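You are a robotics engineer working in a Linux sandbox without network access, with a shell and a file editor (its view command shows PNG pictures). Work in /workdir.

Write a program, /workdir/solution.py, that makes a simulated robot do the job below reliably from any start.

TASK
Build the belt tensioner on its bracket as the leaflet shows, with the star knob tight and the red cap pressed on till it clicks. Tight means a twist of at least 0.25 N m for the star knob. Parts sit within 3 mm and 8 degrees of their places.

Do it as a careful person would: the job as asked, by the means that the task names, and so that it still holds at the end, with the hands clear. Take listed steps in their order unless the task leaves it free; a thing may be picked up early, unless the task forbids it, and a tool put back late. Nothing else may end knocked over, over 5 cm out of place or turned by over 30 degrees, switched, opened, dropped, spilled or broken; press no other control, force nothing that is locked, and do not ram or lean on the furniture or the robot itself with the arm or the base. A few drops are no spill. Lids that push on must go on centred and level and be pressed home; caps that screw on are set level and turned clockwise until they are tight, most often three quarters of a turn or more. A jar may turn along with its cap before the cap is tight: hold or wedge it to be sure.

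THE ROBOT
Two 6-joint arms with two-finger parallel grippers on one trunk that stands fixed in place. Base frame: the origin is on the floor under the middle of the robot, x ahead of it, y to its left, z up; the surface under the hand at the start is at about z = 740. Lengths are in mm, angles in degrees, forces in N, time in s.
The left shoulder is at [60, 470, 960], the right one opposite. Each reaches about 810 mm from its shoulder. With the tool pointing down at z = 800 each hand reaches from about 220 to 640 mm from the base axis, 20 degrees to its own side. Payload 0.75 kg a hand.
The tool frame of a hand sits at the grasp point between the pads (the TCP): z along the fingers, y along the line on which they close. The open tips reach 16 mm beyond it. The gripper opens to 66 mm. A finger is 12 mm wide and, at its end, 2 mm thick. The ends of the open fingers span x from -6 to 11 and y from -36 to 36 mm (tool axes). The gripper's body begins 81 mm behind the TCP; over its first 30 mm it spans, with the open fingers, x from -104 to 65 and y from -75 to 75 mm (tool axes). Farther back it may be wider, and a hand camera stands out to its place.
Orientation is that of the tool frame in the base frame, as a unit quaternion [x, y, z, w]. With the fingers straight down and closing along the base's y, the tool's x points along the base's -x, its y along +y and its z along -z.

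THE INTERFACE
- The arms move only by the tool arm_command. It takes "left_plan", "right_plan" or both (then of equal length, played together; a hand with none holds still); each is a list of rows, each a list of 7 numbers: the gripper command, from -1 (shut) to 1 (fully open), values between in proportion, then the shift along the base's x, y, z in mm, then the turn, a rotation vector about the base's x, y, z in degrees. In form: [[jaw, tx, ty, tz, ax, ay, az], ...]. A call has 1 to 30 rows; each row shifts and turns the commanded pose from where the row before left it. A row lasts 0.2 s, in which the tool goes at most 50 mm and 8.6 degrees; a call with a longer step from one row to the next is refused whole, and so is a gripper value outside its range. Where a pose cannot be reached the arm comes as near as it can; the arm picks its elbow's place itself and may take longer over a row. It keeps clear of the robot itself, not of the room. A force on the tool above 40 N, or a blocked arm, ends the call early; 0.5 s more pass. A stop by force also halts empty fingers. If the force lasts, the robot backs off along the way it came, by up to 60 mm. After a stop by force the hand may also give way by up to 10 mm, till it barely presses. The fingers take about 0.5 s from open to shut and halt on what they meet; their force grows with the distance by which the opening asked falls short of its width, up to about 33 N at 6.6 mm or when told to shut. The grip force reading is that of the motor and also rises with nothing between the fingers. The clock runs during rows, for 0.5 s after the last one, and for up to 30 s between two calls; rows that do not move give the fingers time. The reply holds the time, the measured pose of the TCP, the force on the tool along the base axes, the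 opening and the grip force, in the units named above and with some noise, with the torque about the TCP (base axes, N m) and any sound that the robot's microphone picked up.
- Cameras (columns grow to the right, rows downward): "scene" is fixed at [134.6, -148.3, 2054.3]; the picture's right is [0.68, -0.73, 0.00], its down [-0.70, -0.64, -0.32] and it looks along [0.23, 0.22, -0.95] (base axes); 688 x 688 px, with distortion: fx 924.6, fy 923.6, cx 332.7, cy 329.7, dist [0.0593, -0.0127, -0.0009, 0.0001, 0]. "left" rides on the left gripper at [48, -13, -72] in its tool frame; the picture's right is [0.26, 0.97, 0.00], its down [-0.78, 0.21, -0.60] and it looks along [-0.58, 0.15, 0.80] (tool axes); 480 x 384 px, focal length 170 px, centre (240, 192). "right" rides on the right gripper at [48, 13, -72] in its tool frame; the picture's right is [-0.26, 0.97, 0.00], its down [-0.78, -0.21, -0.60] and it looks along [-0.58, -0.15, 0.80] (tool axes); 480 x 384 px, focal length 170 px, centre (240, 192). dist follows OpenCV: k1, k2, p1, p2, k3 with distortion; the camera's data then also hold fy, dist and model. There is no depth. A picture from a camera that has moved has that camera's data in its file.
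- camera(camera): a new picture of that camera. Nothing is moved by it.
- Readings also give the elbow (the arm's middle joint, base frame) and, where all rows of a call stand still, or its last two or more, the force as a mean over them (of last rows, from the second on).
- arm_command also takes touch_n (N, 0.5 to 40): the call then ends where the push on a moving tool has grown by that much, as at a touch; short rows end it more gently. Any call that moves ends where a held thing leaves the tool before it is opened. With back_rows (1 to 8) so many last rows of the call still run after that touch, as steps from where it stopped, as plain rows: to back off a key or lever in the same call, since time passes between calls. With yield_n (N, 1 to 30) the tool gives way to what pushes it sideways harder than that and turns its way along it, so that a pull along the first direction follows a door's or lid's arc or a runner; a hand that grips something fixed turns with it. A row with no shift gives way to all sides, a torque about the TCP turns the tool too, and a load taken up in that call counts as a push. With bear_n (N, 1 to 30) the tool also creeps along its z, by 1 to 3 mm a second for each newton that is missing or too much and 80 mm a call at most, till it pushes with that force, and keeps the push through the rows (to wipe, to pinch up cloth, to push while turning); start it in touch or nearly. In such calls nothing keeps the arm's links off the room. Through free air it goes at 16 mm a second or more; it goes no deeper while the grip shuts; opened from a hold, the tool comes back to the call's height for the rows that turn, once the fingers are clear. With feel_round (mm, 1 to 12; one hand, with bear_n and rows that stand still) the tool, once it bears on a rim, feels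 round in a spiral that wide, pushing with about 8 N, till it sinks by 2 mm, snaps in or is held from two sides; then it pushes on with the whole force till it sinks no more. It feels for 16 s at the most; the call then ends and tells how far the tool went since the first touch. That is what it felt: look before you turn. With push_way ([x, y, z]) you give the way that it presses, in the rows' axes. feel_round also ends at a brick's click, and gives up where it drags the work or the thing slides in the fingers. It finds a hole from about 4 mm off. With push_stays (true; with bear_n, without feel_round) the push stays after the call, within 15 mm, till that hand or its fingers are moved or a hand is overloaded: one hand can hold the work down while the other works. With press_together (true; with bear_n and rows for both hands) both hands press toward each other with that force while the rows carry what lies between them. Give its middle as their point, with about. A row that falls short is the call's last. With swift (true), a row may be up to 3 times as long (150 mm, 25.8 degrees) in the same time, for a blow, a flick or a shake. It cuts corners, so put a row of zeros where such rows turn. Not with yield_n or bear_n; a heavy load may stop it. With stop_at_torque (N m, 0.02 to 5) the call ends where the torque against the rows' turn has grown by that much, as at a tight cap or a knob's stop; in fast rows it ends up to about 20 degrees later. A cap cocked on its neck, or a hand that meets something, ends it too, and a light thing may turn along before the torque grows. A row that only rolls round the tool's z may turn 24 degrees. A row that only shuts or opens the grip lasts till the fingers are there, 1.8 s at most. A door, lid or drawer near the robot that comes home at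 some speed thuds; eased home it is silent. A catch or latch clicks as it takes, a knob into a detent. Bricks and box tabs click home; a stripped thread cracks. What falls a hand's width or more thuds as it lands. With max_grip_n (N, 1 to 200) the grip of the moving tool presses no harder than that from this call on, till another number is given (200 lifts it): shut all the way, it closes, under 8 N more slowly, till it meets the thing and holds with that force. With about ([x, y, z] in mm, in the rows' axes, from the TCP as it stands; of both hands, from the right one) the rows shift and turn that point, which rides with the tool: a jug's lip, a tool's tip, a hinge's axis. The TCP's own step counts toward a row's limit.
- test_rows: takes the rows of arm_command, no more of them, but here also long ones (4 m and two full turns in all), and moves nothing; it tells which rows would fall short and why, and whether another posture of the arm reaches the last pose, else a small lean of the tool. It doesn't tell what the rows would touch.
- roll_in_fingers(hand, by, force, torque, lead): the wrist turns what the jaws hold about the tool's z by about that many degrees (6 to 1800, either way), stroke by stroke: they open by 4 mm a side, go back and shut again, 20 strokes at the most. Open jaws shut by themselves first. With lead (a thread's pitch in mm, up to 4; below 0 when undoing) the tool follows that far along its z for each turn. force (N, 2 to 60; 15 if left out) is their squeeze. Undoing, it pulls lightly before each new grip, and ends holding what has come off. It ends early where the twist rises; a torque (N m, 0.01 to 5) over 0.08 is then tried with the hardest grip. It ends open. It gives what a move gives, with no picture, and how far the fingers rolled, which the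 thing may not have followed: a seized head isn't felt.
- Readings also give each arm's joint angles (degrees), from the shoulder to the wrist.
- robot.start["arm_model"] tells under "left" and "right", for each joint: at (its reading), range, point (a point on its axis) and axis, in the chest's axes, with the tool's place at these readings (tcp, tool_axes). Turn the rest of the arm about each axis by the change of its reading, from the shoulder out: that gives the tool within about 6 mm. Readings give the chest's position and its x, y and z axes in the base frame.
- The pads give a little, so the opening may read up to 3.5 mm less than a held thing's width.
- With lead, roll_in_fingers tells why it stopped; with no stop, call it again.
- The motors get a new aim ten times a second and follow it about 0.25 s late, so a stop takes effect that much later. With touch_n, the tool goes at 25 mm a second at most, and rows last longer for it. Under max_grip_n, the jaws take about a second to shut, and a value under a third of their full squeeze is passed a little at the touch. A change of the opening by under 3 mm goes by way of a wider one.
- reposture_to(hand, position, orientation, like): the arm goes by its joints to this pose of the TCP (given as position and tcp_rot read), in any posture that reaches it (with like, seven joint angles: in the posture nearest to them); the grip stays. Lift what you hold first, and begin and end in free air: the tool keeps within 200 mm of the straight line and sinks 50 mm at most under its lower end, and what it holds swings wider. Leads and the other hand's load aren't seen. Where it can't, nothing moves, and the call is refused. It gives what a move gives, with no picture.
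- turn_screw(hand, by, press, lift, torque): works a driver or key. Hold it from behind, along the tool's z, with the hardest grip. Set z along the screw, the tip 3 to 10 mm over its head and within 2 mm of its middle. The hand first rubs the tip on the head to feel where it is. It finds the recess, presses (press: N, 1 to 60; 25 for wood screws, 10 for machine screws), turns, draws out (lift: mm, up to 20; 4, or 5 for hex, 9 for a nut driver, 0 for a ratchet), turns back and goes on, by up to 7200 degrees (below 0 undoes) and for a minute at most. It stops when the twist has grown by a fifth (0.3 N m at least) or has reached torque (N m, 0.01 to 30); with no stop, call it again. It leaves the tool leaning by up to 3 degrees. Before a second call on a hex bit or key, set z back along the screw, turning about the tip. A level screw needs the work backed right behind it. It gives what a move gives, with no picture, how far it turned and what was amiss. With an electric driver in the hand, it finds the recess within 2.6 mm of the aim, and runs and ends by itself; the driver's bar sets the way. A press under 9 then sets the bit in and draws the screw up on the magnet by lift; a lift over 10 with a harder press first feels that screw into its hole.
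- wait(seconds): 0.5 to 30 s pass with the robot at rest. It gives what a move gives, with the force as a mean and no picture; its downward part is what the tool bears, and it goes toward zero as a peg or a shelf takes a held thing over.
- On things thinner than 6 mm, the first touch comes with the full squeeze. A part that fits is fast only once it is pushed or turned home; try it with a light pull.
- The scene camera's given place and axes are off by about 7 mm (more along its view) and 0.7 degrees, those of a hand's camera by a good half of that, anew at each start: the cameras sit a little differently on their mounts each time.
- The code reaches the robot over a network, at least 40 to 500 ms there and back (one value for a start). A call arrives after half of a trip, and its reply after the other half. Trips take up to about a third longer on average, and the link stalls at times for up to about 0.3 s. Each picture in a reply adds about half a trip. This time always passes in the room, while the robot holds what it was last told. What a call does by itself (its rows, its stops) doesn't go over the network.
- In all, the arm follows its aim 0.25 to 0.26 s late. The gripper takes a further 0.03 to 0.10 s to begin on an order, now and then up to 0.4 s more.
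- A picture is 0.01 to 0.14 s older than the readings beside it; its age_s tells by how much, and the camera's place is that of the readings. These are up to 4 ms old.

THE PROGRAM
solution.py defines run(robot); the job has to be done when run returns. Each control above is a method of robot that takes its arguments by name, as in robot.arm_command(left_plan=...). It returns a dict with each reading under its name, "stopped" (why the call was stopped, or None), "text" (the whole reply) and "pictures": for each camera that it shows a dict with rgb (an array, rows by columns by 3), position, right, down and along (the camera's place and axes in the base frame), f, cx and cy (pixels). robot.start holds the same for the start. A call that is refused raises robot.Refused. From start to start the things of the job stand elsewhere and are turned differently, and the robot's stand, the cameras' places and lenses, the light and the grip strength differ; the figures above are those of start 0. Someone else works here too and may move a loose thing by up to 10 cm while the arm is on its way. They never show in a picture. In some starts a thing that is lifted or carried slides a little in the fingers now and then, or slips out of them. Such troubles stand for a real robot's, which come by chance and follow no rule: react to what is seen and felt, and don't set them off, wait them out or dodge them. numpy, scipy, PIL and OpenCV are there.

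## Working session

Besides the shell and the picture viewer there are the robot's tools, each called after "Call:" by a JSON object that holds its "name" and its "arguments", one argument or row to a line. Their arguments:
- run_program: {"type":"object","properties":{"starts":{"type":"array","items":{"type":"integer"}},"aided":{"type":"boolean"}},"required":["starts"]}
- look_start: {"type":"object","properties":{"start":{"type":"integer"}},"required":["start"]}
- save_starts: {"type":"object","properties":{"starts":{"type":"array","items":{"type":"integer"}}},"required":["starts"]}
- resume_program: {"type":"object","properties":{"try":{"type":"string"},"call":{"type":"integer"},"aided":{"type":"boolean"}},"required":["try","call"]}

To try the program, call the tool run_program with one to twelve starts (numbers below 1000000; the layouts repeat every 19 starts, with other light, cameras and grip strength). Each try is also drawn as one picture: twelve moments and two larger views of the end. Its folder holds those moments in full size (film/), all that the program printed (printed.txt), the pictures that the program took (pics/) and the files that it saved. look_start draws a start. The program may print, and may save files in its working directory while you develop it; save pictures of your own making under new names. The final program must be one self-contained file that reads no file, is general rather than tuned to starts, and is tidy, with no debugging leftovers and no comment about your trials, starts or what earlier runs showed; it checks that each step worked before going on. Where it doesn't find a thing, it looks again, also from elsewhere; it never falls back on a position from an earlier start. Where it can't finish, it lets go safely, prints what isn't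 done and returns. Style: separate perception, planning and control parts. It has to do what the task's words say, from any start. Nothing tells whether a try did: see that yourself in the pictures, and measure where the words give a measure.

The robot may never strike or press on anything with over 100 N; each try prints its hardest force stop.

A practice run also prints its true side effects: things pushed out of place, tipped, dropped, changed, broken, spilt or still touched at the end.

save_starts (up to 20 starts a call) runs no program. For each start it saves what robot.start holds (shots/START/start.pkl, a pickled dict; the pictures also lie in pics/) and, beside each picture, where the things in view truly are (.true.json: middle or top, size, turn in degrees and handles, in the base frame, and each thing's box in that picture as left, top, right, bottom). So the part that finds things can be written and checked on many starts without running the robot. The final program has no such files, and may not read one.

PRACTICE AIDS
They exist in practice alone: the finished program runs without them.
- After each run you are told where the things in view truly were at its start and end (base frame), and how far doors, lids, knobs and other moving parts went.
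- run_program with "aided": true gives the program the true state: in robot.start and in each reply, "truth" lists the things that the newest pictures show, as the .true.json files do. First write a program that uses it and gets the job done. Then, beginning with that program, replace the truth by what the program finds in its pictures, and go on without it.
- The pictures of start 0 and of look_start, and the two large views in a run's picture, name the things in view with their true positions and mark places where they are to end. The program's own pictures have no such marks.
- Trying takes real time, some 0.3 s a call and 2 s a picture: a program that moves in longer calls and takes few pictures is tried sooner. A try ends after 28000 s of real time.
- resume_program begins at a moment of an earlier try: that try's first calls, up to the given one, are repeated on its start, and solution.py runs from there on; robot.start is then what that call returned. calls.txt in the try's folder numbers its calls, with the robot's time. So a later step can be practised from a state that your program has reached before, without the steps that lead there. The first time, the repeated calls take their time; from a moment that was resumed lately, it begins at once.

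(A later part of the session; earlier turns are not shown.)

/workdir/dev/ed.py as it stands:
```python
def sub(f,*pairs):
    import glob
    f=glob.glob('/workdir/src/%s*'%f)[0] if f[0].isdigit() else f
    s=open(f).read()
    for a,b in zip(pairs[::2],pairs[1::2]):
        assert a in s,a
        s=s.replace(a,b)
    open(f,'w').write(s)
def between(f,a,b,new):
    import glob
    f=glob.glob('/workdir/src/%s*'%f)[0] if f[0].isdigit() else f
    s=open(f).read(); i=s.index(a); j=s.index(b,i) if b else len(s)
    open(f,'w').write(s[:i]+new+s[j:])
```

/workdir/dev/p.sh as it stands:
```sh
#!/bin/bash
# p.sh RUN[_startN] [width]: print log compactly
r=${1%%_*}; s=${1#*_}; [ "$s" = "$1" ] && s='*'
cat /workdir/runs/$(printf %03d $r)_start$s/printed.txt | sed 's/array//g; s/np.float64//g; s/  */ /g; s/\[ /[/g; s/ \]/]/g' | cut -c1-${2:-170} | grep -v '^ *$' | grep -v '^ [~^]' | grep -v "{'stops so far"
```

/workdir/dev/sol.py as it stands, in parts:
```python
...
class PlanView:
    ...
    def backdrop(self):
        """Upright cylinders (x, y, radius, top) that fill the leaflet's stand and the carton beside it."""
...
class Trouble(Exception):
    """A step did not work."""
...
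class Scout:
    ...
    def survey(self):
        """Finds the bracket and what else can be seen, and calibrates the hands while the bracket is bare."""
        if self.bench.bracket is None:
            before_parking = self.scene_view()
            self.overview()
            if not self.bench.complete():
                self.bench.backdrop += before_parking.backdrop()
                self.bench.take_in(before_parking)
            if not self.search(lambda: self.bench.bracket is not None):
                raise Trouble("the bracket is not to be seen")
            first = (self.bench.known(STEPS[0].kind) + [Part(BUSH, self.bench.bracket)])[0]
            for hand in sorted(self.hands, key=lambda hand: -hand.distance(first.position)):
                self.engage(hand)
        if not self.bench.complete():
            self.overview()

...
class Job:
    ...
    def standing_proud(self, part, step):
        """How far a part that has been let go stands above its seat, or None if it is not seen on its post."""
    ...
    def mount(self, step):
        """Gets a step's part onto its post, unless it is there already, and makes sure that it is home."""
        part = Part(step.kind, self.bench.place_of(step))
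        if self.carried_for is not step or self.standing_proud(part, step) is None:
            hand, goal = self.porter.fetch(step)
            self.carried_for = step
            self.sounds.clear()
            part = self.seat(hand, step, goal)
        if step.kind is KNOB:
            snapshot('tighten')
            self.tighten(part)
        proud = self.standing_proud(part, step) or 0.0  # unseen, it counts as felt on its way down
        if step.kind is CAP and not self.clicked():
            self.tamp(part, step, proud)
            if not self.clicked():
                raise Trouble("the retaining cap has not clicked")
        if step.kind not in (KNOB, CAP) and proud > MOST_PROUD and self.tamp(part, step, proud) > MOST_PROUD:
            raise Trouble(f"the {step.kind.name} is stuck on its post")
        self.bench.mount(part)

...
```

```bash
cd /workdir && python3 - <<'E'
import sys; sys.path.insert(0,'dev')
from ed import *
sub('80','''                self.bench.backdrop += before_parking.backdrop()
''','')
sub('90','''        proud = self.standing_proud(part, step) or 0.0  # unseen, it counts as felt on its way down
''','''        proud = self.standing_proud(part, step)
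        if proud is None:
            raise Trouble(f"the {step.kind.name} is not to be seen on its post")
''')
E
cat > dev/support.py <<'E'
import sys,glob,re,numpy as np
from collections import defaultdict
S=defaultdict(list)
for d in sorted(sum((glob.glob('runs/%03d*'%int(a)) for a in sys.argv[1:]),[])):
    name=''
    for l in open(d+'/printed.txt'):
        m=re.match(r'\[\d+\] plan \w+ (\w+)',l)
        if m: name=m[1]
        for tag,pat in ('seated',r'seated \S+ (\d+)/(\d+) \['),('hold',r'hold (\d+)/(\d+) \S+ \['),('locate',r'locate \w+ \w+ (\d+)/(\d+) \[.*?\] \['),('bracket',r'(?:bracket|seated) (\d+)/(\d+)'):
            m=re.match(r'\[(\d+)\] '+pat,l)
            if m: S[tag,name].append((int(m[2])/max(1,int(m[3])),int(m[2]),d[6:8]+'_'+d.split('start')[1]+':'+m[1]))
for k in sorted(S):
    v=sorted(S[k]); print(*k,len(v),*['%.2f(%d %s)'%x for x in v[:3]],'fewest',min(x[1:] for x in v))
E
python3 dev/support.py 34 35 37 38
```

```text
bracket arm 153 0.07(12 34_47:78) 0.12(21 34_47:80) 0.17(25 34_47:80) fewest (12, '34_47:78')
bracket bearing 266 0.85(111 34_42:285) 0.92(142 37_302:186) 0.98(119 37_304:196) fewest (54, '35_211:281')
bracket bush 151 0.07(6 37_300:35) 0.16(10 37_300:37) 0.23(21 37_300:37) fewest (6, '37_300:35')
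bracket cap 130 0.98(127 34_42:310) 0.98(129 37_304:304) 0.99(95 38_322:247) fewest (42, '37_306:283')
bracket idler 156 0.04(5 35_211:236) 0.07(8 35_211:236) 0.07(8 35_47:291) fewest (5, '35_211:236')
bracket knob 202 0.93(82 34_42:134) 0.95(139 38_315:132) 0.95(122 37_310:136) fewest (64, '37_306:123')
bracket spacer 138 0.86(134 34_42:206) 0.95(143 34_42:208) 0.99(105 37_304:167) fewest (80, '38_312:163')
bracket washer 146 0.98(129 34_112:79) 0.99(127 34_111:80) 0.99(131 34_112:77) fewest (123, '37_302:82')
hold arm 165 0.80(125 35_47:101) 0.80(126 35_47:105) 0.82(132 37_308:68) fewest (115, '35_215:56')
hold bearing 269 0.72(78 37_301:249) 0.72(79 35_102:264) 0.73(80 35_209:244) fewest (78, '37_301:249')
hold bush 150 0.87(52 34_112:35) 0.91(50 34_42:31) 0.92(55 34_112:31) fewest (50, '34_42:31')
hold cap 135 0.72(26 34_125:312) 0.78(28 34_125:296) 0.78(29 37_306:279) fewest (26, '34_125:312')
hold idler 143 0.77(75 35_213:241) 0.80(78 38_313:270) 0.81(78 37_307:258) fewest (75, '35_213:241')
hold knob 146 0.82(53 35_211:117) 0.85(57 34_112:115) 0.86(59 37_309:104) fewest (53, '35_211:117')
hold spacer 140 0.77(34 38_315:203) 0.79(37 34_112:171) 0.82(36 38_312:163) fewest (34, '38_315:203')
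hold washer 146 0.88(51 37_305:79) 0.88(51 37_305:81) 0.88(52 34_107:76) fewest (51, '37_305:79')
locate arm 136 0.89(144 38_315:52) 0.92(151 34_125:50) 0.92(139 38_315:50) fewest (93, '37_304:47')
locate bearing 194 0.90(112 38_312:222) 0.94(116 35_213:213) 0.94(116 38_315:214) fewest (112, '38_312:222')
locate bush 111 0.92(79 34_105:23) 0.93(78 37_304:23) 0.94(76 35_47:23) fewest (76, '34_102:25')
locate cap 98 0.96(54 37_308:282) 1.00(28 37_308:279) 1.00(56 34_105:236) fewest (28, '37_308:279')
locate idler 120 0.85(95 38_322:192) 0.86(96 35_215:229) 0.88(98 37_302:191) fewest (72, '35_211:238')
locate knob 103 0.87(78 34_55:124) 0.89(80 34_112:90) 0.89(80 34_125:114) fewest (72, '38_315:112')
locate spacer 106 0.81(52 37_307:173) 0.81(52 38_316:148) 0.84(54 34_112:157) fewest (52, '37_307:173')
locate washer 96 0.96(69 37_306:81) 0.97(70 35_222:89) 0.97(70 37_300:86) fewest (69, '37_306:81')
seated arm 48 0.76(117 35_209:75) 0.77(120 38_312:70) 0.78(127 38_319:85) fewest (117, '35_209:75')
seated bearing 87 0.73(59 34_42:285) 0.78(66 35_47:333) 0.83(75 37_304:266) fewest (59, '34_42:285')
seated bush 48 0.78(43 34_111:44) 0.80(43 38_316:45) 0.80(44 38_314:44) fewest (43, '34_111:44')
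seated cap 43 1.00(56 34_105:256) 1.00(56 34_107:275) 1.00(56 34_109:263) fewest (56, '34_105:256')
seated idler 43 0.80(90 37_301:225) 0.85(95 37_309:217) 0.86(96 34_42:263) fewest (90, '37_301:225')
seated knob 52 0.76(55 37_304:154) 0.82(59 37_307:171) 0.82(59 38_319:155) fewest (55, '37_304:154')
seated spacer 45 1.00(22 34_109:174) 1.00(22 34_42:216) 1.00(22 35_209:173) fewest (22, '34_109:174')
seated washer 48 1.00(48 34_102:134) 1.00(48 34_105:82) 1.00(48 34_107:85) fewest (48, '34_102:134')
```

```bash
cd /workdir && python3 dev/build.py && wc -l solution.py && cat dev/build.py && cat dev/ev.sh
```

```text
2060 solution.py
"""build.py [--final] [--resume RUN CALL] [extra files]"""
import glob,sys,re,pickle,base64,zlib
def source(): return '\n\n'.join(open(f).read() for f in sorted(glob.glob('/workdir/src/*.py')))
if __name__=='__main__':
    s=source(); a=sys.argv[1:]; hook=open('/workdir/dev/hook.py').read()
    open('/workdir/dev/sol.py','w').write(s+'\n\n'+hook)
    if a[:1]==['--final']:
        s=''.join(l for l in s.splitlines(True) if not re.match(r'\s*(note|snapshot)\(',l))
    else:
        s+='\n\n'+hook
        if a[:1]==['--resume']:
            sys.path.insert(0,'/workdir/dev'); from util import folder; run=folder(a[1]); n=int(a[2]); a=a[3:]
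            s+=f'\nFIRST_CALL = {n}\nSTATE = {base64.b64encode(zlib.compress(pickle.load(open(run+"/log.pkl","rb"))["snaps"][n]))!r}\n'
        for extra in a: s+='\n\n'+open(extra).read()
    compile(s,'solution.py','exec'); open('/workdir/solution.py','w').write(s)
#!/bin/bash
# ev.sh RUN : the notable events of all starts of a run
for d in /workdir/runs/$(printf %03d $1)_start*; do s=${d##*start}; echo "--- $s $(/workdir/dev/p.sh $1_$s | grep ': end' | cut -c4-)"
/workdir/dev/p.sh $1_$s 400 | sed 's/ \[(\[.*//' | grep "Trouble\|Error\|^ !\|None$\|None \[\]\|searched\|tight False\|Not done\|EVENT" | grep -v "\] arm \|{'heard': 'snap'}\|so far\|seated" | cut -c1-${2:-150} | head -${3:-14}; done
```

Call:
{"name": "run_program", "arguments": {
  "starts": [316,313,323,324,325,326,327,328,329,330,331,332],
  "aided": true
}}

```text
start 316: the program ran to its end; ended at 478 s after 254 calls; force stops 0; side effects: none; picture: runs/040_start316/film.png
truly, at the start (base frame, mm): flanged bush middle [274.0, 299.0, 750.0], turned -106.0 degrees; tensioner arm middle [448.0, 256.0, 771.0], turned 144.0 degrees; clamp washer middle [606.0, 274.0, 744.0], turned 156.0 degrees; axle spacer middle [600.0, -176.0, 745.0], turned 153.0 degrees; sealed bearing middle [621.0, 215.0, 745.0], turned 4.0 degrees; flanged idler middle [475.0, -52.0, 755.0], turned 83.0 degrees; sealed bearing middle [601.0, -61.0, 745.0], turned -36.0 degrees; star knob middle [642.0, 367.0, 752.0], turned -164.0 degrees; retaining cap middle [339.0, -182.0, 747.0], turned 89.0 degrees
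truly, at the end (base frame, mm): tensioner arm middle [521.0, 100.0, 787.0], turned -90.0 degrees; clamp washer middle [520.0, 144.0, 774.0], turned 126.0 degrees; sealed bearing middle [521.0, 55.0, 805.0], turned -26.0 degrees; flanged idler middle [521.0, 54.0, 795.0], turned 102.0 degrees; star knob middle [520.0, 145.0, 789.0], turned 126.0 degrees; retaining cap middle [521.0, 55.0, 818.0], turned 47.0 degrees

start 313: the program ran to its end; ended at 582 s after 334 calls; force stops 0; side effects: none; picture: runs/040_start313/film.png
truly, at the start (base frame, mm): flanged bush middle [578.0, 124.0, 750.0], turned 70.0 degrees; tensioner arm middle [429.0, 374.0, 771.0], turned 167.0 degrees; clamp washer middle [413.0, 237.0, 744.0], turned -55.0 degrees; axle spacer middle [350.0, -123.0, 745.0], turned 71.0 degrees; sealed bearing middle [538.0, -192.0, 745.0], turned 30.0 degrees; flanged idler middle [639.0, -41.0, 755.0], turned 32.0 degrees; sealed bearing middle [585.0, -249.0, 745.0], turned 1.0 degrees; star knob middle [434.0, 120.0, 752.0], turned 70.0 degrees; retaining cap middle [434.0, -257.0, 747.0], turned -6.0 degrees
truly, at the end (base frame, mm): tensioner arm middle [520.0, -49.0, 787.0], turned -90.0 degrees; clamp washer middle [520.0, -6.0, 774.0], turned -17.0 degrees; sealed bearing middle [520.0, -95.0, 785.0], turned 37.0 degrees; flanged idler middle [520.0, -95.0, 795.0], turned 64.0 degrees; sealed bearing middle [520.0, -95.0, 805.0], turned 27.0 degrees; star knob middle [520.0, -5.0, 789.0], turned -35.0 degrees; retaining cap middle [520.0, -95.0, 818.0], turned -18.0 degrees

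start 323: the program ran to its end; ended at 587 s after 299 calls; force stops 0; side effects: none; picture: runs/040_start323/film.png
truly, at the start (base frame, mm): flanged bush middle [408.0, 126.0, 750.0], turned 137.0 degrees; tensioner arm middle [625.0, 157.0, 771.0], turned -90.0 degrees; clamp washer middle [480.0, 419.0, 744.0], turned 0.0 degrees; axle spacer middle [456.0, -21.0, 745.0], turned -93.0 degrees; sealed bearing middle [433.0, 35.0, 745.0], turned -161.0 degrees; flanged idler middle [611.0, 4.0, 755.0], turned -109.0 degrees; sealed bearing middle [503.0, -132.0, 745.0], turned 87.0 degrees; star knob middle [336.0, 283.0, 752.0], turned 171.0 degrees; retaining cap middle [383.0, -249.0, 747.0], turned 125.0 degrees
truly, at the end (base frame, mm): tensioner arm middle [520.0, 101.0, 787.0], turned -89.0 degrees; clamp washer middle [520.0, 145.0, 774.0], turned -10.0 degrees; flanged idler middle [522.0, 55.0, 795.0], turned -31.0 degrees; sealed bearing middle [522.0, 55.0, 805.0], turned 115.0 degrees; star knob middle [520.0, 145.0, 789.0], turned 87.0 degrees; retaining cap middle [522.0, 55.0, 818.0], turned -172.0 degrees

start 324: the program ran to its end; ended at 498 s after 274 calls; force stops 0; side effects: none; picture: runs/040_start324/film.png
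truly, at the start (base frame, mm): flanged bush middle [392.0, 263.0, 750.0], turned 119.0 degrees; tensioner arm middle [573.0, 404.0, 771.0], turned 45.0 degrees; clamp washer middle [676.0, 212.0, 744.0], turned -52.0 degrees; axle spacer middle [370.0, -147.0, 745.0], turned 133.0 degrees; sealed bearing middle [434.0, -57.0, 745.0], turned -134.0 degrees; flanged idler middle [600.0, -150.0, 755.0], turned -53.0 degrees; sealed bearing middle [398.0, 165.0, 745.0], turned 81.0 degrees; star knob middle [552.0, 307.0, 752.0], turned 164.0 degrees; retaining cap middle [610.0, 95.0, 747.0], turned -53.0 degrees
truly, at the end (base frame, mm): tensioner arm middle [521.0, 151.0, 787.0], turned -90.0 degrees; clamp washer middle [520.0, 194.0, 774.0], turned -74.0 degrees; flanged idler middle [521.0, 105.0, 795.0], turned 21.0 degrees; sealed bearing middle [521.0, 105.0, 805.0], turned 45.0 degrees; star knob middle [520.0, 195.0, 789.0], turned 79.0 degrees; retaining cap middle [521.0, 105.0, 818.0], turned -71.0 degrees

start 325: the program ran to its end; ended at 559 s after 279 calls; force stops 0; side effects: none; picture: runs/040_start325/film.png
truly, at the start (base frame, mm): flanged bush middle [552.0, 210.0, 750.0], turned 112.0 degrees; tensioner arm middle [314.0, 172.0, 771.0], turned -37.0 degrees; clamp washer middle [371.0, 42.0, 744.0], turned -58.0 degrees; axle spacer middle [676.0, -377.0, 745.0], turned -65.0 degrees; sealed bearing middle [706.0, 253.0, 745.0], turned -31.0 degrees; flanged idler middle [588.0, -218.0, 755.0], turned 9.0 degrees; sealed bearing middle [588.0, -290.0, 745.0], turned 142.0 degrees; star knob middle [508.0, 511.0, 752.0], turned 52.0 degrees; retaining cap middle [481.0, 70.0, 747.0], turned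 145.0 degrees
truly, at the end (base frame, mm): tensioner arm middle [570.0, 51.0, 787.0], turned -91.0 degrees; clamp washer middle [570.0, 95.0, 774.0], turned -32.0 degrees; sealed bearing middle [570.0, 6.0, 805.0], turned -45.0 degrees; flanged idler middle [570.0, 6.0, 795.0], turned 10.0 degrees; star knob middle [570.0, 95.0, 789.0], turned -6.0 degrees; retaining cap middle [569.0, 6.0, 818.0], turned 126.0 degrees

start 326: the program ran to its end; ended at 517 s after 212 calls; force stops 0; side effects: none; picture: runs/040_start326/film.png
truly, at the start (base frame, mm): flanged bush middle [539.0, 253.0, 750.0], turned 109.0 degrees; tensioner arm middle [300.0, 23.0, 771.0], turned -75.0 degrees; clamp washer middle [648.0, 330.0, 744.0], turned 171.0 degrees; axle spacer middle [615.0, 17.0, 745.0], turned 33.0 degrees; sealed bearing middle [389.0, -413.0, 745.0], turned 61.0 degrees; flanged idler middle [498.0, -267.0, 755.0], turned 161.0 degrees; sealed bearing middle [268.0, -195.0, 745.0], turned -43.0 degrees; star knob middle [421.0, 20.0, 752.0], turned -79.0 degrees; retaining cap middle [357.0, -211.0, 747.0], turned 32.0 degrees
truly, at the end (base frame, mm): tensioner arm middle [520.0, -49.0, 787.0], turned -90.0 degrees; clamp washer middle [520.0, -6.0, 774.0], turned 128.0 degrees; axle spacer middle [683.0, 36.0, 745.0], turned 26.0 degrees; sealed bearing middle [389.0, -413.0, 745.0], turned 61.0 degrees; flanged idler middle [498.0, -267.0, 755.0], turned 161.0 degrees; sealed bearing middle [268.0, -195.0, 745.0], turned -43.0 degrees; star knob middle [520.0, -5.0, 789.0], turned -148.0 degrees; retaining cap middle [357.0, -211.0, 747.0], turned 32.0 degrees

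start 327: the program ran to its end; ended at 540 s after 286 calls; force stops 0; side effects: none; picture: runs/040_start327/film.png
truly, at the start (base frame, mm): flanged bush middle [303.0, 228.0, 750.0], turned -19.0 degrees; tensioner arm middle [472.0, 72.0, 771.0], turned -133.0 degrees; clamp washer middle [610.0, 310.0, 744.0], turned 77.0 degrees; axle spacer middle [385.0, -104.0, 745.0], turned 165.0 degrees; sealed bearing middle [584.0, -275.0, 745.0], turned -41.0 degrees; flanged idler middle [729.0, -351.0, 755.0], turned -129.0 degrees; sealed bearing middle [372.0, -194.0, 745.0], turned 35.0 degrees; star knob middle [459.0, 203.0, 752.0], turned -65.0 degrees; retaining cap middle [666.0, -171.0, 747.0], turned -81.0 degrees
truly, at the end (base frame, mm): tensioner arm middle [520.0, -49.0, 787.0], turned -90.0 degrees; clamp washer middle [520.0, -6.0, 774.0], turned 54.0 degrees; axle spacer middle [520.0, -95.0, 775.0], turned 169.0 degrees; sealed bearing middle [520.0, -95.0, 805.0], turned -10.0 degrees; flanged idler middle [521.0, -94.0, 795.0], turned -90.0 degrees; sealed bearing middle [520.0, -95.0, 785.0], turned 5.0 degrees; star knob middle [520.0, -5.0, 789.0], turned 165.0 degrees; retaining cap middle [520.0, -95.0, 818.0], turned -79.0 degrees

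start 328: the program ran to its end; ended at 460 s after 260 calls; force stops 1, the hardest at 40 N; side effects: none; picture: runs/040_start328/film.png
truly, at the start (base frame, mm): flanged bush middle [688.0, 314.0, 750.0], turned -124.0 degrees; tensioner arm middle [382.0, 380.0, 771.0], turned 73.0 degrees; clamp washer middle [471.0, 231.0, 744.0], turned -52.0 degrees; axle spacer middle [549.0, 187.0, 745.0], turned -106.0 degrees; sealed bearing middle [534.0, -163.0, 745.0], turned 146.0 degrees; flanged idler middle [611.0, -96.0, 755.0], turned 64.0 degrees; sealed bearing middle [447.0, -253.0, 745.0], turned 129.0 degrees; star knob middle [574.0, 253.0, 752.0], turned 70.0 degrees; retaining cap middle [429.0, 78.0, 747.0], turned -59.0 degrees
truly, at the end (base frame, mm): tensioner arm middle [520.0, 50.0, 787.0], turned -90.0 degrees; clamp washer middle [520.0, 95.0, 774.0], turned -46.0 degrees; axle spacer middle [520.0, 5.0, 775.0], turned -112.0 degrees; sealed bearing middle [521.0, 5.0, 805.0], turned 151.0 degrees; flanged idler middle [521.0, 5.0, 795.0], turned 82.0 degrees; star knob middle [520.0, 95.0, 789.0], turned -14.0 degrees; retaining cap middle [520.0, 5.0, 818.0], turned -65.0 degrees

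start 329: the program ran to its end; ended at 587 s after 305 calls; force stops 0; side effects: none; picture: runs/040_start329/film.png
truly, at the start (base frame, mm): flanged bush middle [431.0, 98.0, 750.0], turned -78.0 degrees; tensioner arm middle [459.0, 399.0, 771.0], turned -162.0 degrees; clamp washer middle [398.0, -95.0, 744.0], turned -137.0 degrees; axle spacer middle [543.0, -358.0, 745.0], turned 70.0 degrees; sealed bearing middle [574.0, -183.0, 745.0], turned 125.0 degrees; flanged idler middle [613.0, -311.0, 755.0], turned -44.0 degrees; sealed bearing middle [440.0, -360.0, 745.0], turned 167.0 degrees; star knob middle [572.0, 62.0, 752.0], turned 51.0 degrees; retaining cap middle [316.0, -182.0, 747.0], turned -50.0 degrees
truly, at the end (base frame, mm): tensioner arm middle [520.0, -49.0, 787.0], turned -89.0 degrees; clamp washer middle [520.0, -5.0, 774.0], turned -157.0 degrees; sealed bearing middle [521.0, -94.0, 805.0], turned 129.0 degrees; flanged idler middle [521.0, -94.0, 795.0], turned -2.0 degrees; sealed bearing middle [521.0, -95.0, 785.0], turned -138.0 degrees; star knob middle [520.0, -5.0, 789.0], turned -30.0 degrees; retaining cap middle [521.0, -94.0, 818.0], turned -86.0 degrees

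start 330: the program ran to its end; ended at 532 s after 297 calls; force stops 0; side effects: none; picture: runs/040_start330/film.png
truly, at the start (base frame, mm): flanged bush middle [488.0, 267.0, 750.0], turned -28.0 degrees; tensioner arm middle [518.0, 45.0, 771.0], turned 163.0 degrees; clamp washer middle [646.0, -212.0, 744.0], turned 32.0 degrees; axle spacer middle [610.0, -107.0, 745.0], turned 91.0 degrees; sealed bearing middle [433.0, -288.0, 745.0], turned 179.0 degrees; flanged idler middle [473.0, -396.0, 755.0], turned 103.0 degrees; sealed bearing middle [415.0, -138.0, 745.0], turned -42.0 degrees; star knob middle [283.0, 39.0, 752.0], turned 35.0 degrees; retaining cap middle [585.0, -321.0, 747.0], turned 45.0 degrees
truly, at the end (base frame, mm): flanged bush middle [520.0, -105.0, 760.0], turned -56.0 degrees; tensioner arm middle [520.0, -149.0, 787.0], turned -91.0 degrees; clamp washer middle [520.0, -105.0, 774.0], turned 49.0 degrees; sealed bearing middle [520.0, -195.0, 805.0], turned -169.0 degrees; flanged idler middle [520.0, -194.0, 795.0], turned 145.0 degrees; sealed bearing middle [520.0, -195.0, 785.0], turned -45.0 degrees; star knob middle [520.0, -105.0, 789.0], turned -71.0 degrees; retaining cap middle [520.0, -195.0, 818.0], turned 72.0 degrees

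start 331: the program ran to its end; ended at 840 s after 432 calls; force stops 0; side effects: none; picture: runs/040_start331/film.png
truly, at the start (base frame, mm): flanged bush middle [349.0, 165.0, 750.0], turned 68.0 degrees; tensioner arm middle [577.0, 307.0, 771.0], turned -154.0 degrees; clamp washer middle [583.0, 215.0, 744.0], turned 73.0 degrees; axle spacer middle [628.0, -65.0, 745.0], turned 30.0 degrees; sealed bearing middle [405.0, 186.0, 745.0], turned 4.0 degrees; flanged idler middle [527.0, -139.0, 755.0], turned 0.0 degrees; sealed bearing middle [442.0, -145.0, 745.0], turned 59.0 degrees; star knob middle [435.0, -53.0, 752.0], turned 85.0 degrees; retaining cap middle [513.0, 195.0, 747.0], turned 142.0 degrees
truly, at the end (base frame, mm): tensioner arm middle [520.0, 50.0, 787.0], turned -90.0 degrees; clamp washer middle [519.0, 95.0, 774.0], turned 56.0 degrees; axle spacer middle [628.0, -65.0, 745.0], turned 30.0 degrees; sealed bearing middle [405.0, 186.0, 745.0], turned 4.0 degrees; flanged idler middle [527.0, -139.0, 755.0], turned 0.0 degrees; sealed bearing middle [442.0, -145.0, 745.0], turned 59.0 degrees; star knob middle [430.0, 85.0, 755.0], turned 35.0 degrees; retaining cap middle [513.0, 195.0, 747.0], turned 142.0 degrees

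start 332: the program ran to its end; ended at 629 s after 367 calls; force stops 0; side effects: none; picture: runs/040_start332/film.png
truly, at the start (base frame, mm): flanged bush middle [578.0, 124.0, 750.0], turned 70.0 degrees; tensioner arm middle [429.0, 374.0, 771.0], turned 167.0 degrees; clamp washer middle [413.0, 237.0, 744.0], turned -55.0 degrees; axle spacer middle [350.0, -123.0, 745.0], turned 71.0 degrees; sealed bearing middle [538.0, -192.0, 745.0], turned 30.0 degrees; flanged idler middle [639.0, -41.0, 755.0], turned 32.0 degrees; sealed bearing middle [585.0, -249.0, 745.0], turned 1.0 degrees; star knob middle [434.0, 120.0, 752.0], turned 70.0 degrees; retaining cap middle [434.0, -257.0, 747.0], turned -6.0 degrees
truly, at the end (base frame, mm): tensioner arm middle [520.0, -49.0, 787.0], turned -90.0 degrees; clamp washer middle [520.0, -6.0, 774.0], turned -88.0 degrees; sealed bearing middle [520.0, -94.0, 785.0], turned 35.0 degrees; flanged idler middle [520.0, -94.0, 795.0], turned 73.0 degrees; sealed bearing middle [520.0, -94.0, 805.0], turned 19.0 degrees; star knob middle [520.0, -5.0, 789.0], turned -34.0 degrees; retaining cap middle [520.0, -95.0, 818.0], turned -19.0 degrees
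```

```bash
cd /workdir && dev/ev.sh 40 200 30; cat runs/040_start326/printed.txt | tail -20; cat runs/040_start331/printed.txt | tail -20
```

```text
--- 313 call 334 real 797s: end
[4] overview None []
 ! 84 arm_command {'stopped': 'stopped in row 10 (left hand): the held thing left the tool; the commanded pose is now the measured one', 'stopped in row 10 (left hand)': 'the held thing left the tool;
Trouble: the clamp washer has slipped out of the fingers.
[309] EVENT tamped 0.08
--- 316 call 254 real 615s: end
--- 323 call 299 real 797s: end
[275] EVENT tamped 0.78
--- 324 call 274 real 648s: end
[169] locate sealed bearing 4/124 [396.87 169.38 740.] None
[169] locate sealed bearing 4/124 [396.87 169.38 740.] None
--- 325 call 279 real 766s: end
--- 326 call 212 real 657s: end
[172] locate axle spacer 0/64 [628.63 12.1 739.95] None
[172] plan axle spacer left None
[174] plan axle spacer left None
Trouble: no hand can take the axle spacer where it lies.
[177] plan axle spacer left None
[179] plan axle spacer left None
Trouble: no hand can take the axle spacer where it lies.
[182] plan axle spacer left None
[185] plan axle spacer left None
Trouble: no hand can take the axle spacer where it lies.
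[188] plan axle spacer left None
[190] plan axle spacer left None
Trouble: no hand can take the axle spacer where it lies.
[193] plan axle spacer left None
[195] plan axle spacer left None
Trouble: no hand can take the axle spacer where it lies.
[198] plan axle spacer left None
[200] plan axle spacer left None
Trouble: no hand can take the axle spacer where it lies.
[203] plan axle spacer left None
[205] plan axle spacer left None
Trouble: no hand can take the axle spacer where it lies.
[208] plan axle spacer left None
[210] plan axle spacer left None
Trouble: no hand can take the axle spacer where it lies.
Not done: fitting the axle spacer, sealed bearing, flanged idler, sealed bearing, retaining cap.
--- 327 call 286 real 710s: end
--- 328 call 260 real 583s: end
 ! 172 arm_command {'stopped': 'stopped in row 1 (right hand): the force on the tool passed its limit at 40 N (the readings are from after the stop); the commanded pose is now the measured one', 'stop
Trouble: the fingers missed the sealed bearing.
--- 329 call 305 real 736s: end
[24] locate flanged bush 0/85 [427.27 96.36 740.] None
--- 330 call 297 real 731s: end
[227] hold 20/102 56.0 None
Trouble: the flanged idler does not lie right in the fingers.
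 ! 228 arm_command {'stopped': 'stopped in row 3 (right hand): the held thing left the tool; the commanded pose is now the measured one', 'stopped in row 3 (right hand)': 'the held thing left the tool
--- 331 call 432 real 902s: end
 ! 108 arm_command {'stopped': 'stopped in row 9 (left hand): the held thing left the tool; the commanded pose is now the measured one', 'stopped in row 9 (left hand)': 'the held thing left the tool; 
Trouble: the star knob has slipped out of the fingers.
[117] searched [475.91 42.05 833.64] [('bearing', ([392., 195.])), ('bearing', ([427., -139.])), ('cap', ([501., 204.])), ('spacer', ([614., -59.])), ('idler', ([512., -133.])), ('knob', ([418., 95.])
[119] locate star knob 33/90 [417.71 95.24 740.] None
[119] locate star knob 34/90 [417.23 93.96 740.] None
[119] locate star knob 35/90 [417.71 95.24 740.] None
[119] locate star knob 40/90 [417.23 93.96 740.] None
[121] searched [417.71 95.24 751.5] [('bearing', ([392., 195.])), ('bearing', ([427., -139.])), ('cap', ([501., 204.])), ('spacer', ([614., -59.])), ('idler', ([512., -133.]))]
[125] searched [330. 90. 740.] [('bearing', ([392., 195.])), ('bearing', ([427., -139.])), ('cap', ([501., 204.])), ('spacer', ([614., -59.])), ('idler', ([512., -133.]))]
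[127] searched [560. 90. 740.] [('bearing', ([392., 195.])), ('bearing', ([427., -139.])), ('cap', ([501., 204.])), ('spacer', ([614., -59.])), ('idler', ([512., -133.]))]
[129] searched [330. 270. 740.] [('bearing', ([392., 195.])), ('bearing', ([427., -139.])), ('cap', ([501., 204.])), ('spacer', ([614., -59.])), ('idler', ([512., -133.]))]
[132] searched [330. -90. 740.] [('bearing', ([392., 195.])), ('bearing', ([427., -139.])), ('cap', ([501., 204.])), ('spacer', ([614., -59.])), ('idler', ([512., -133.]))]
[135] searched [560. 270. 740.] [('bearing', ([392., 195.])), ('bearing', ([427., -139.])), ('cap', ([501., 204.])), ('spacer', ([614., -59.])), ('idler', ([512., -133.]))]
[138] searched [560. -90. 740.] [('bearing', ([392., 195.])), ('bearing', ([427., -139.])), ('cap', ([501., 204.])), ('spacer', ([614., -59.])), ('idler', ([512., -133.]))]
[141] searched [330. 450. 740.] [('bearing', ([392., 195.])), ('bearing', ([427., -139.])), ('cap', ([501., 204.])), ('spacer', ([614., -59.])), ('idler', ([512., -133.]))]
[144] searched [330. -270. 740.] [('bearing', ([392., 195.])), ('bearing', ([427., -139.])), ('cap', ([501., 204.])), ('spacer', ([614., -59.])), ('idler', ([512., -133.]))]
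[147] searched [560. 450. 740.] [('bearing', ([392., 195.])), ('bearing', ([427., -139.])), ('cap', ([501., 204.])), ('spacer', ([614., -59.])), ('idler', ([512., -133.]))]
[150] searched [560. -270. 740.] [('bearing', ([392., 195.])), ('bearing', ([427., -139.])), ('cap', ([501., 204.])), ('spacer', ([614., -59.])), ('idler', ([512., -133.]))]
[152] searched [330. -450. 740.] [('bearing', ([392., 195.])), ('bearing', ([427., -139.])), ('cap', ([501., 204.])), ('spacer', ([614., -59.])), ('idler', ([512., -133.]))]
[154] searched [560. -450. 740.] [('bearing', ([392., 195.])), ('bearing', ([427., -139.])), ('cap', ([501., 204.])), ('spacer', ([614., -59.])), ('idler', ([512., -133.]))]
Trouble: no star knob is to be seen.
[163] searched [417.71 95.24 751.5] [('bearing', ([392., 195.])), ('bearing', ([427., -139.])), ('cap', ([501., 204.])), ('spacer', ([614., -59.])), ('idler', ([512., -133.])), ('knob', ([417., 94.]))
[165] locate star knob 33/90 [417.42 94.36 740.] None
[165] locate star knob 33/90 [418.48 93.64 740.] None
[165] locate star knob 35/90 [417.42 94.36 740.] None
[165] locate star knob 34/90 [418.48 93.64 740.] None
[167] searched [417.42 94.36 751.5] [('bearing', ([392., 195.])), ('bearing', ([427., -139.])), ('cap', ([501., 204.])), ('spacer', ([614., -59.])), ('idler', ([512., -133.]))]
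[171] searched [330. 90. 740.] [('bearing', ([392., 195.])), ('bearing', ([427., -139.])), ('cap', ([501., 204.])), ('spacer', ([614., -59.])), ('idler', ([512., -133.]))]
[173] searched [560. 90. 740.] [('bearing', ([392., 195.])), ('bearing', ([427., -139.])), ('cap', ([501., 204.])), ('spacer', ([614., -59.])), ('idler', ([512., -133.]))]
[175] searched [330. 270. 740.] [('bearing', ([392., 195.])), ('bearing', ([427., -139.])), ('cap', ([501., 204.])), ('spacer', ([614., -59.])), ('idler', ([512., -133.]))]
--- 332 call 367 real 794s: end
[24] locate flanged bush 5/85 [566.99 120.83 740.] None
[24] locate flanged bush 5/84 [566.99 120.83 740.] None
[26] searched [566.99 120.83 749.5] [('arm', ([410., 369.])), ('cap', ([427., -255.])), ('bearing', ([529., -191.])), ('bearing', ([576., -246.])), ('spacer', ([344., -124.])), ('knob', ([425., 117.])
Trouble: the clamp washer has slipped out of the fingers.
[120] locate clamp washer 6/72 [419.53 592.49 740.] None
[120] locate clamp washer 6/72 [419.53 592.49 740.] None
[122] searched [419.53 592.49 744.] [('cap', ([427., -255.])), ('bearing', ([529., -191.])), ('bearing', ([576., -246.])), ('spacer', ([344., -124.])), ('knob', ([425., 117.])), ('idler', ([628., -41.
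[345] EVENT tamped 0.74
[200] plan axle spacer left None
Trouble: no hand can take the axle spacer where it lies.
== call 200 real 602s: trouble
== call 201 real 606s: axle spacer
[203] overview [533.75 -10.  ] [('bearing', array([ 278., -201.])), ('cap', array([ 369., -217.])), ('bearing', array([ 400., -421.])), ('spacer', array([699.,  31.])), ('idler', array([ 511., -275.]))]
[203] plan axle spacer left None
[205] locate axle spacer 64/64 [699.15  31.49 740.  ] [-3.02 -0.31 -0.09 -0.03 -0.02  0.  ] [([683.0, 36.0, 745.0], [740.0, 750.0], 26.0, 0)]
[205] plan axle spacer left None
Trouble: no hand can take the axle spacer where it lies.
== call 205 real 626s: trouble
== call 206 real 631s: axle spacer
[208] overview [533.75 -10.  ] [('bearing', array([ 279., -201.])), ('cap', array([ 369., -218.])), ('bearing', array([ 400., -421.])), ('spacer', array([699.,  31.])), ('idler', array([ 512., -274.]))]
[208] plan axle spacer left None
[210] locate axle spacer 64/64 [699.15  31.49 740.  ] [-3.08 -0.4  -0.08 -0.03 -0.02  0.  ] [([683.0, 36.0, 745.0], [740.0, 750.0], 26.0, 0)]
[210] plan axle spacer left None
Trouble: no hand can take the axle spacer where it lies.
== call 210 real 650s: trouble
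Not done: fitting the axle spacer, sealed bearing, flanged idler, sealed bearing, retaining cap.
== call 212 real 657s: end
                                                                                                                                                                                                                                                                                                                                                                                                                                                                                                                                                                                                                                                                                                                                                                                                                                                                                                                                                                                                                                                                                                                                                                                                                                                                                                                                                                                                                                                                                                                                                                                                                                                                                                                                                                                                                                                                                                                                                                                                                                                                                                                                                                                                                                                                                                                                                                    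                                                                                                                                                                                                                                                                                                                                                                                                                                                                                                                                                                                                                                                                                                                                                    
[395] locate star knob 34/90 [417.71  94.05 740.  ] None [([430.0, 85.0, 755.0], [732.0, 778.0], 35.0, 52)]
[397] searched [417.71  94.05 751.5 ] [('bearing', array([392., 195.])), ('bearing', array([ 427., -139.])), ('cap', array([501., 204.])), ('spacer', array([614., -59.])), ('idler', array([ 512., -133.]))]
[399] overview [506.25 101.88] [('bearing', array([392., 195.])), ('bearing', array([ 427., -139.])), ('cap', array([501., 204.])), ('spacer', array([614., -59.])), ('idler', array([ 512., -133.]))]
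[401] searched [330.  90. 740.] [('bearing', array([392., 195.])), ('bearing', array([ 427., -139.])), ('cap', array([501., 204.])), ('spacer', array([614., -59.])), ('idler', array([ 512., -133.]))]
[403] searched [560.  90. 740.] [('bearing', array([392., 195.])), ('bearing', array([ 427., -139.])), ('cap', array([501., 204.])), ('spacer', array([614., -59.])), ('idler', array([ 512., -133.]))]
[405] searched [330. 270. 740.] [('bearing', array([392., 195.])), ('bearing', array([ 427., -139.])), ('cap', array([501., 204.])), ('spacer', array([614., -59.])), ('idler', array([ 512., -133.]))]
[408] searched [330. -90. 740.] [('bearing', array([392., 195.])), ('bearing', array([ 427., -139.])), ('cap', array([501., 204.])), ('spacer', array([614., -59.])), ('idler', array([ 512., -133.]))]
[411] searched [560. 270. 740.] [('bearing', array([392., 195.])), ('bearing', array([ 427., -139.])), ('cap', array([501., 204.])), ('spacer', array([614., -59.])), ('idler', array([ 512., -133.]))]
[414] searched [560. -90. 740.] [('bearing', array([392., 195.])), ('bearing', array([ 427., -139.])), ('cap', array([501., 204.])), ('spacer', array([614., -59.])), ('idler', array([ 512., -133.]))]
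[417] searched [330. 450. 740.] [('bearing', array([392., 195.])), ('bearing', array([ 427., -139.])), ('cap', array([501., 204.])), ('spacer', array([614., -59.])), ('idler', array([ 512., -133.]))]
[420] searched [ 330. -270.  740.] [('bearing', array([392., 195.])), ('bearing', array([ 427., -139.])), ('cap', array([501., 204.])), ('spacer', array([614., -59.])), ('idler', array([ 512., -133.]))]
[423] searched [560. 450. 740.] [('bearing', array([392., 195.])), ('bearing', array([ 427., -139.])), ('cap', array([501., 204.])), ('spacer', array([614., -59.])), ('idler', array([ 512., -133.]))]
[426] searched [ 560. -270.  740.] [('bearing', array([392., 195.])), ('bearing', array([ 427., -139.])), ('cap', array([501., 204.])), ('spacer', array([614., -59.])), ('idler', array([ 512., -133.]))]
[428] searched [ 330. -450.  740.] [('bearing', array([392., 195.])), ('bearing', array([ 427., -139.])), ('cap', array([501., 204.])), ('spacer', array([614., -59.])), ('idler', array([ 512., -133.]))]
[430] searched [ 560. -450.  740.] [('bearing', array([392., 195.])), ('bearing', array([ 427., -139.])), ('cap', array([501., 204.])), ('spacer', array([614., -59.])), ('idler', array([ 512., -133.]))]
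Trouble: no star knob is to be seen.
== call 430 real 898s: trouble
Not done: fitting the star knob, axle spacer, sealed bearing, flanged idler, sealed bearing, retaining cap.
== call 432 real 902s: end
                                                                                                                                                                                                                                                                                                                                                                                                                                                                                                                                                                                                                                                                                                                                                                                                                                                                                                                                                                                                                                                                                                                                                                                                                                                                                                                                                                                                                                                                                                                                                                                                                                                                                                                                                                                                                                                                                                                                                                                                                                                                                                                                                                                                                                                                                     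                                                                                                                                                                                                                                                                                                                                                                                                                                                                                                                                                                                                                                                                                                                                                                                                                                   
```

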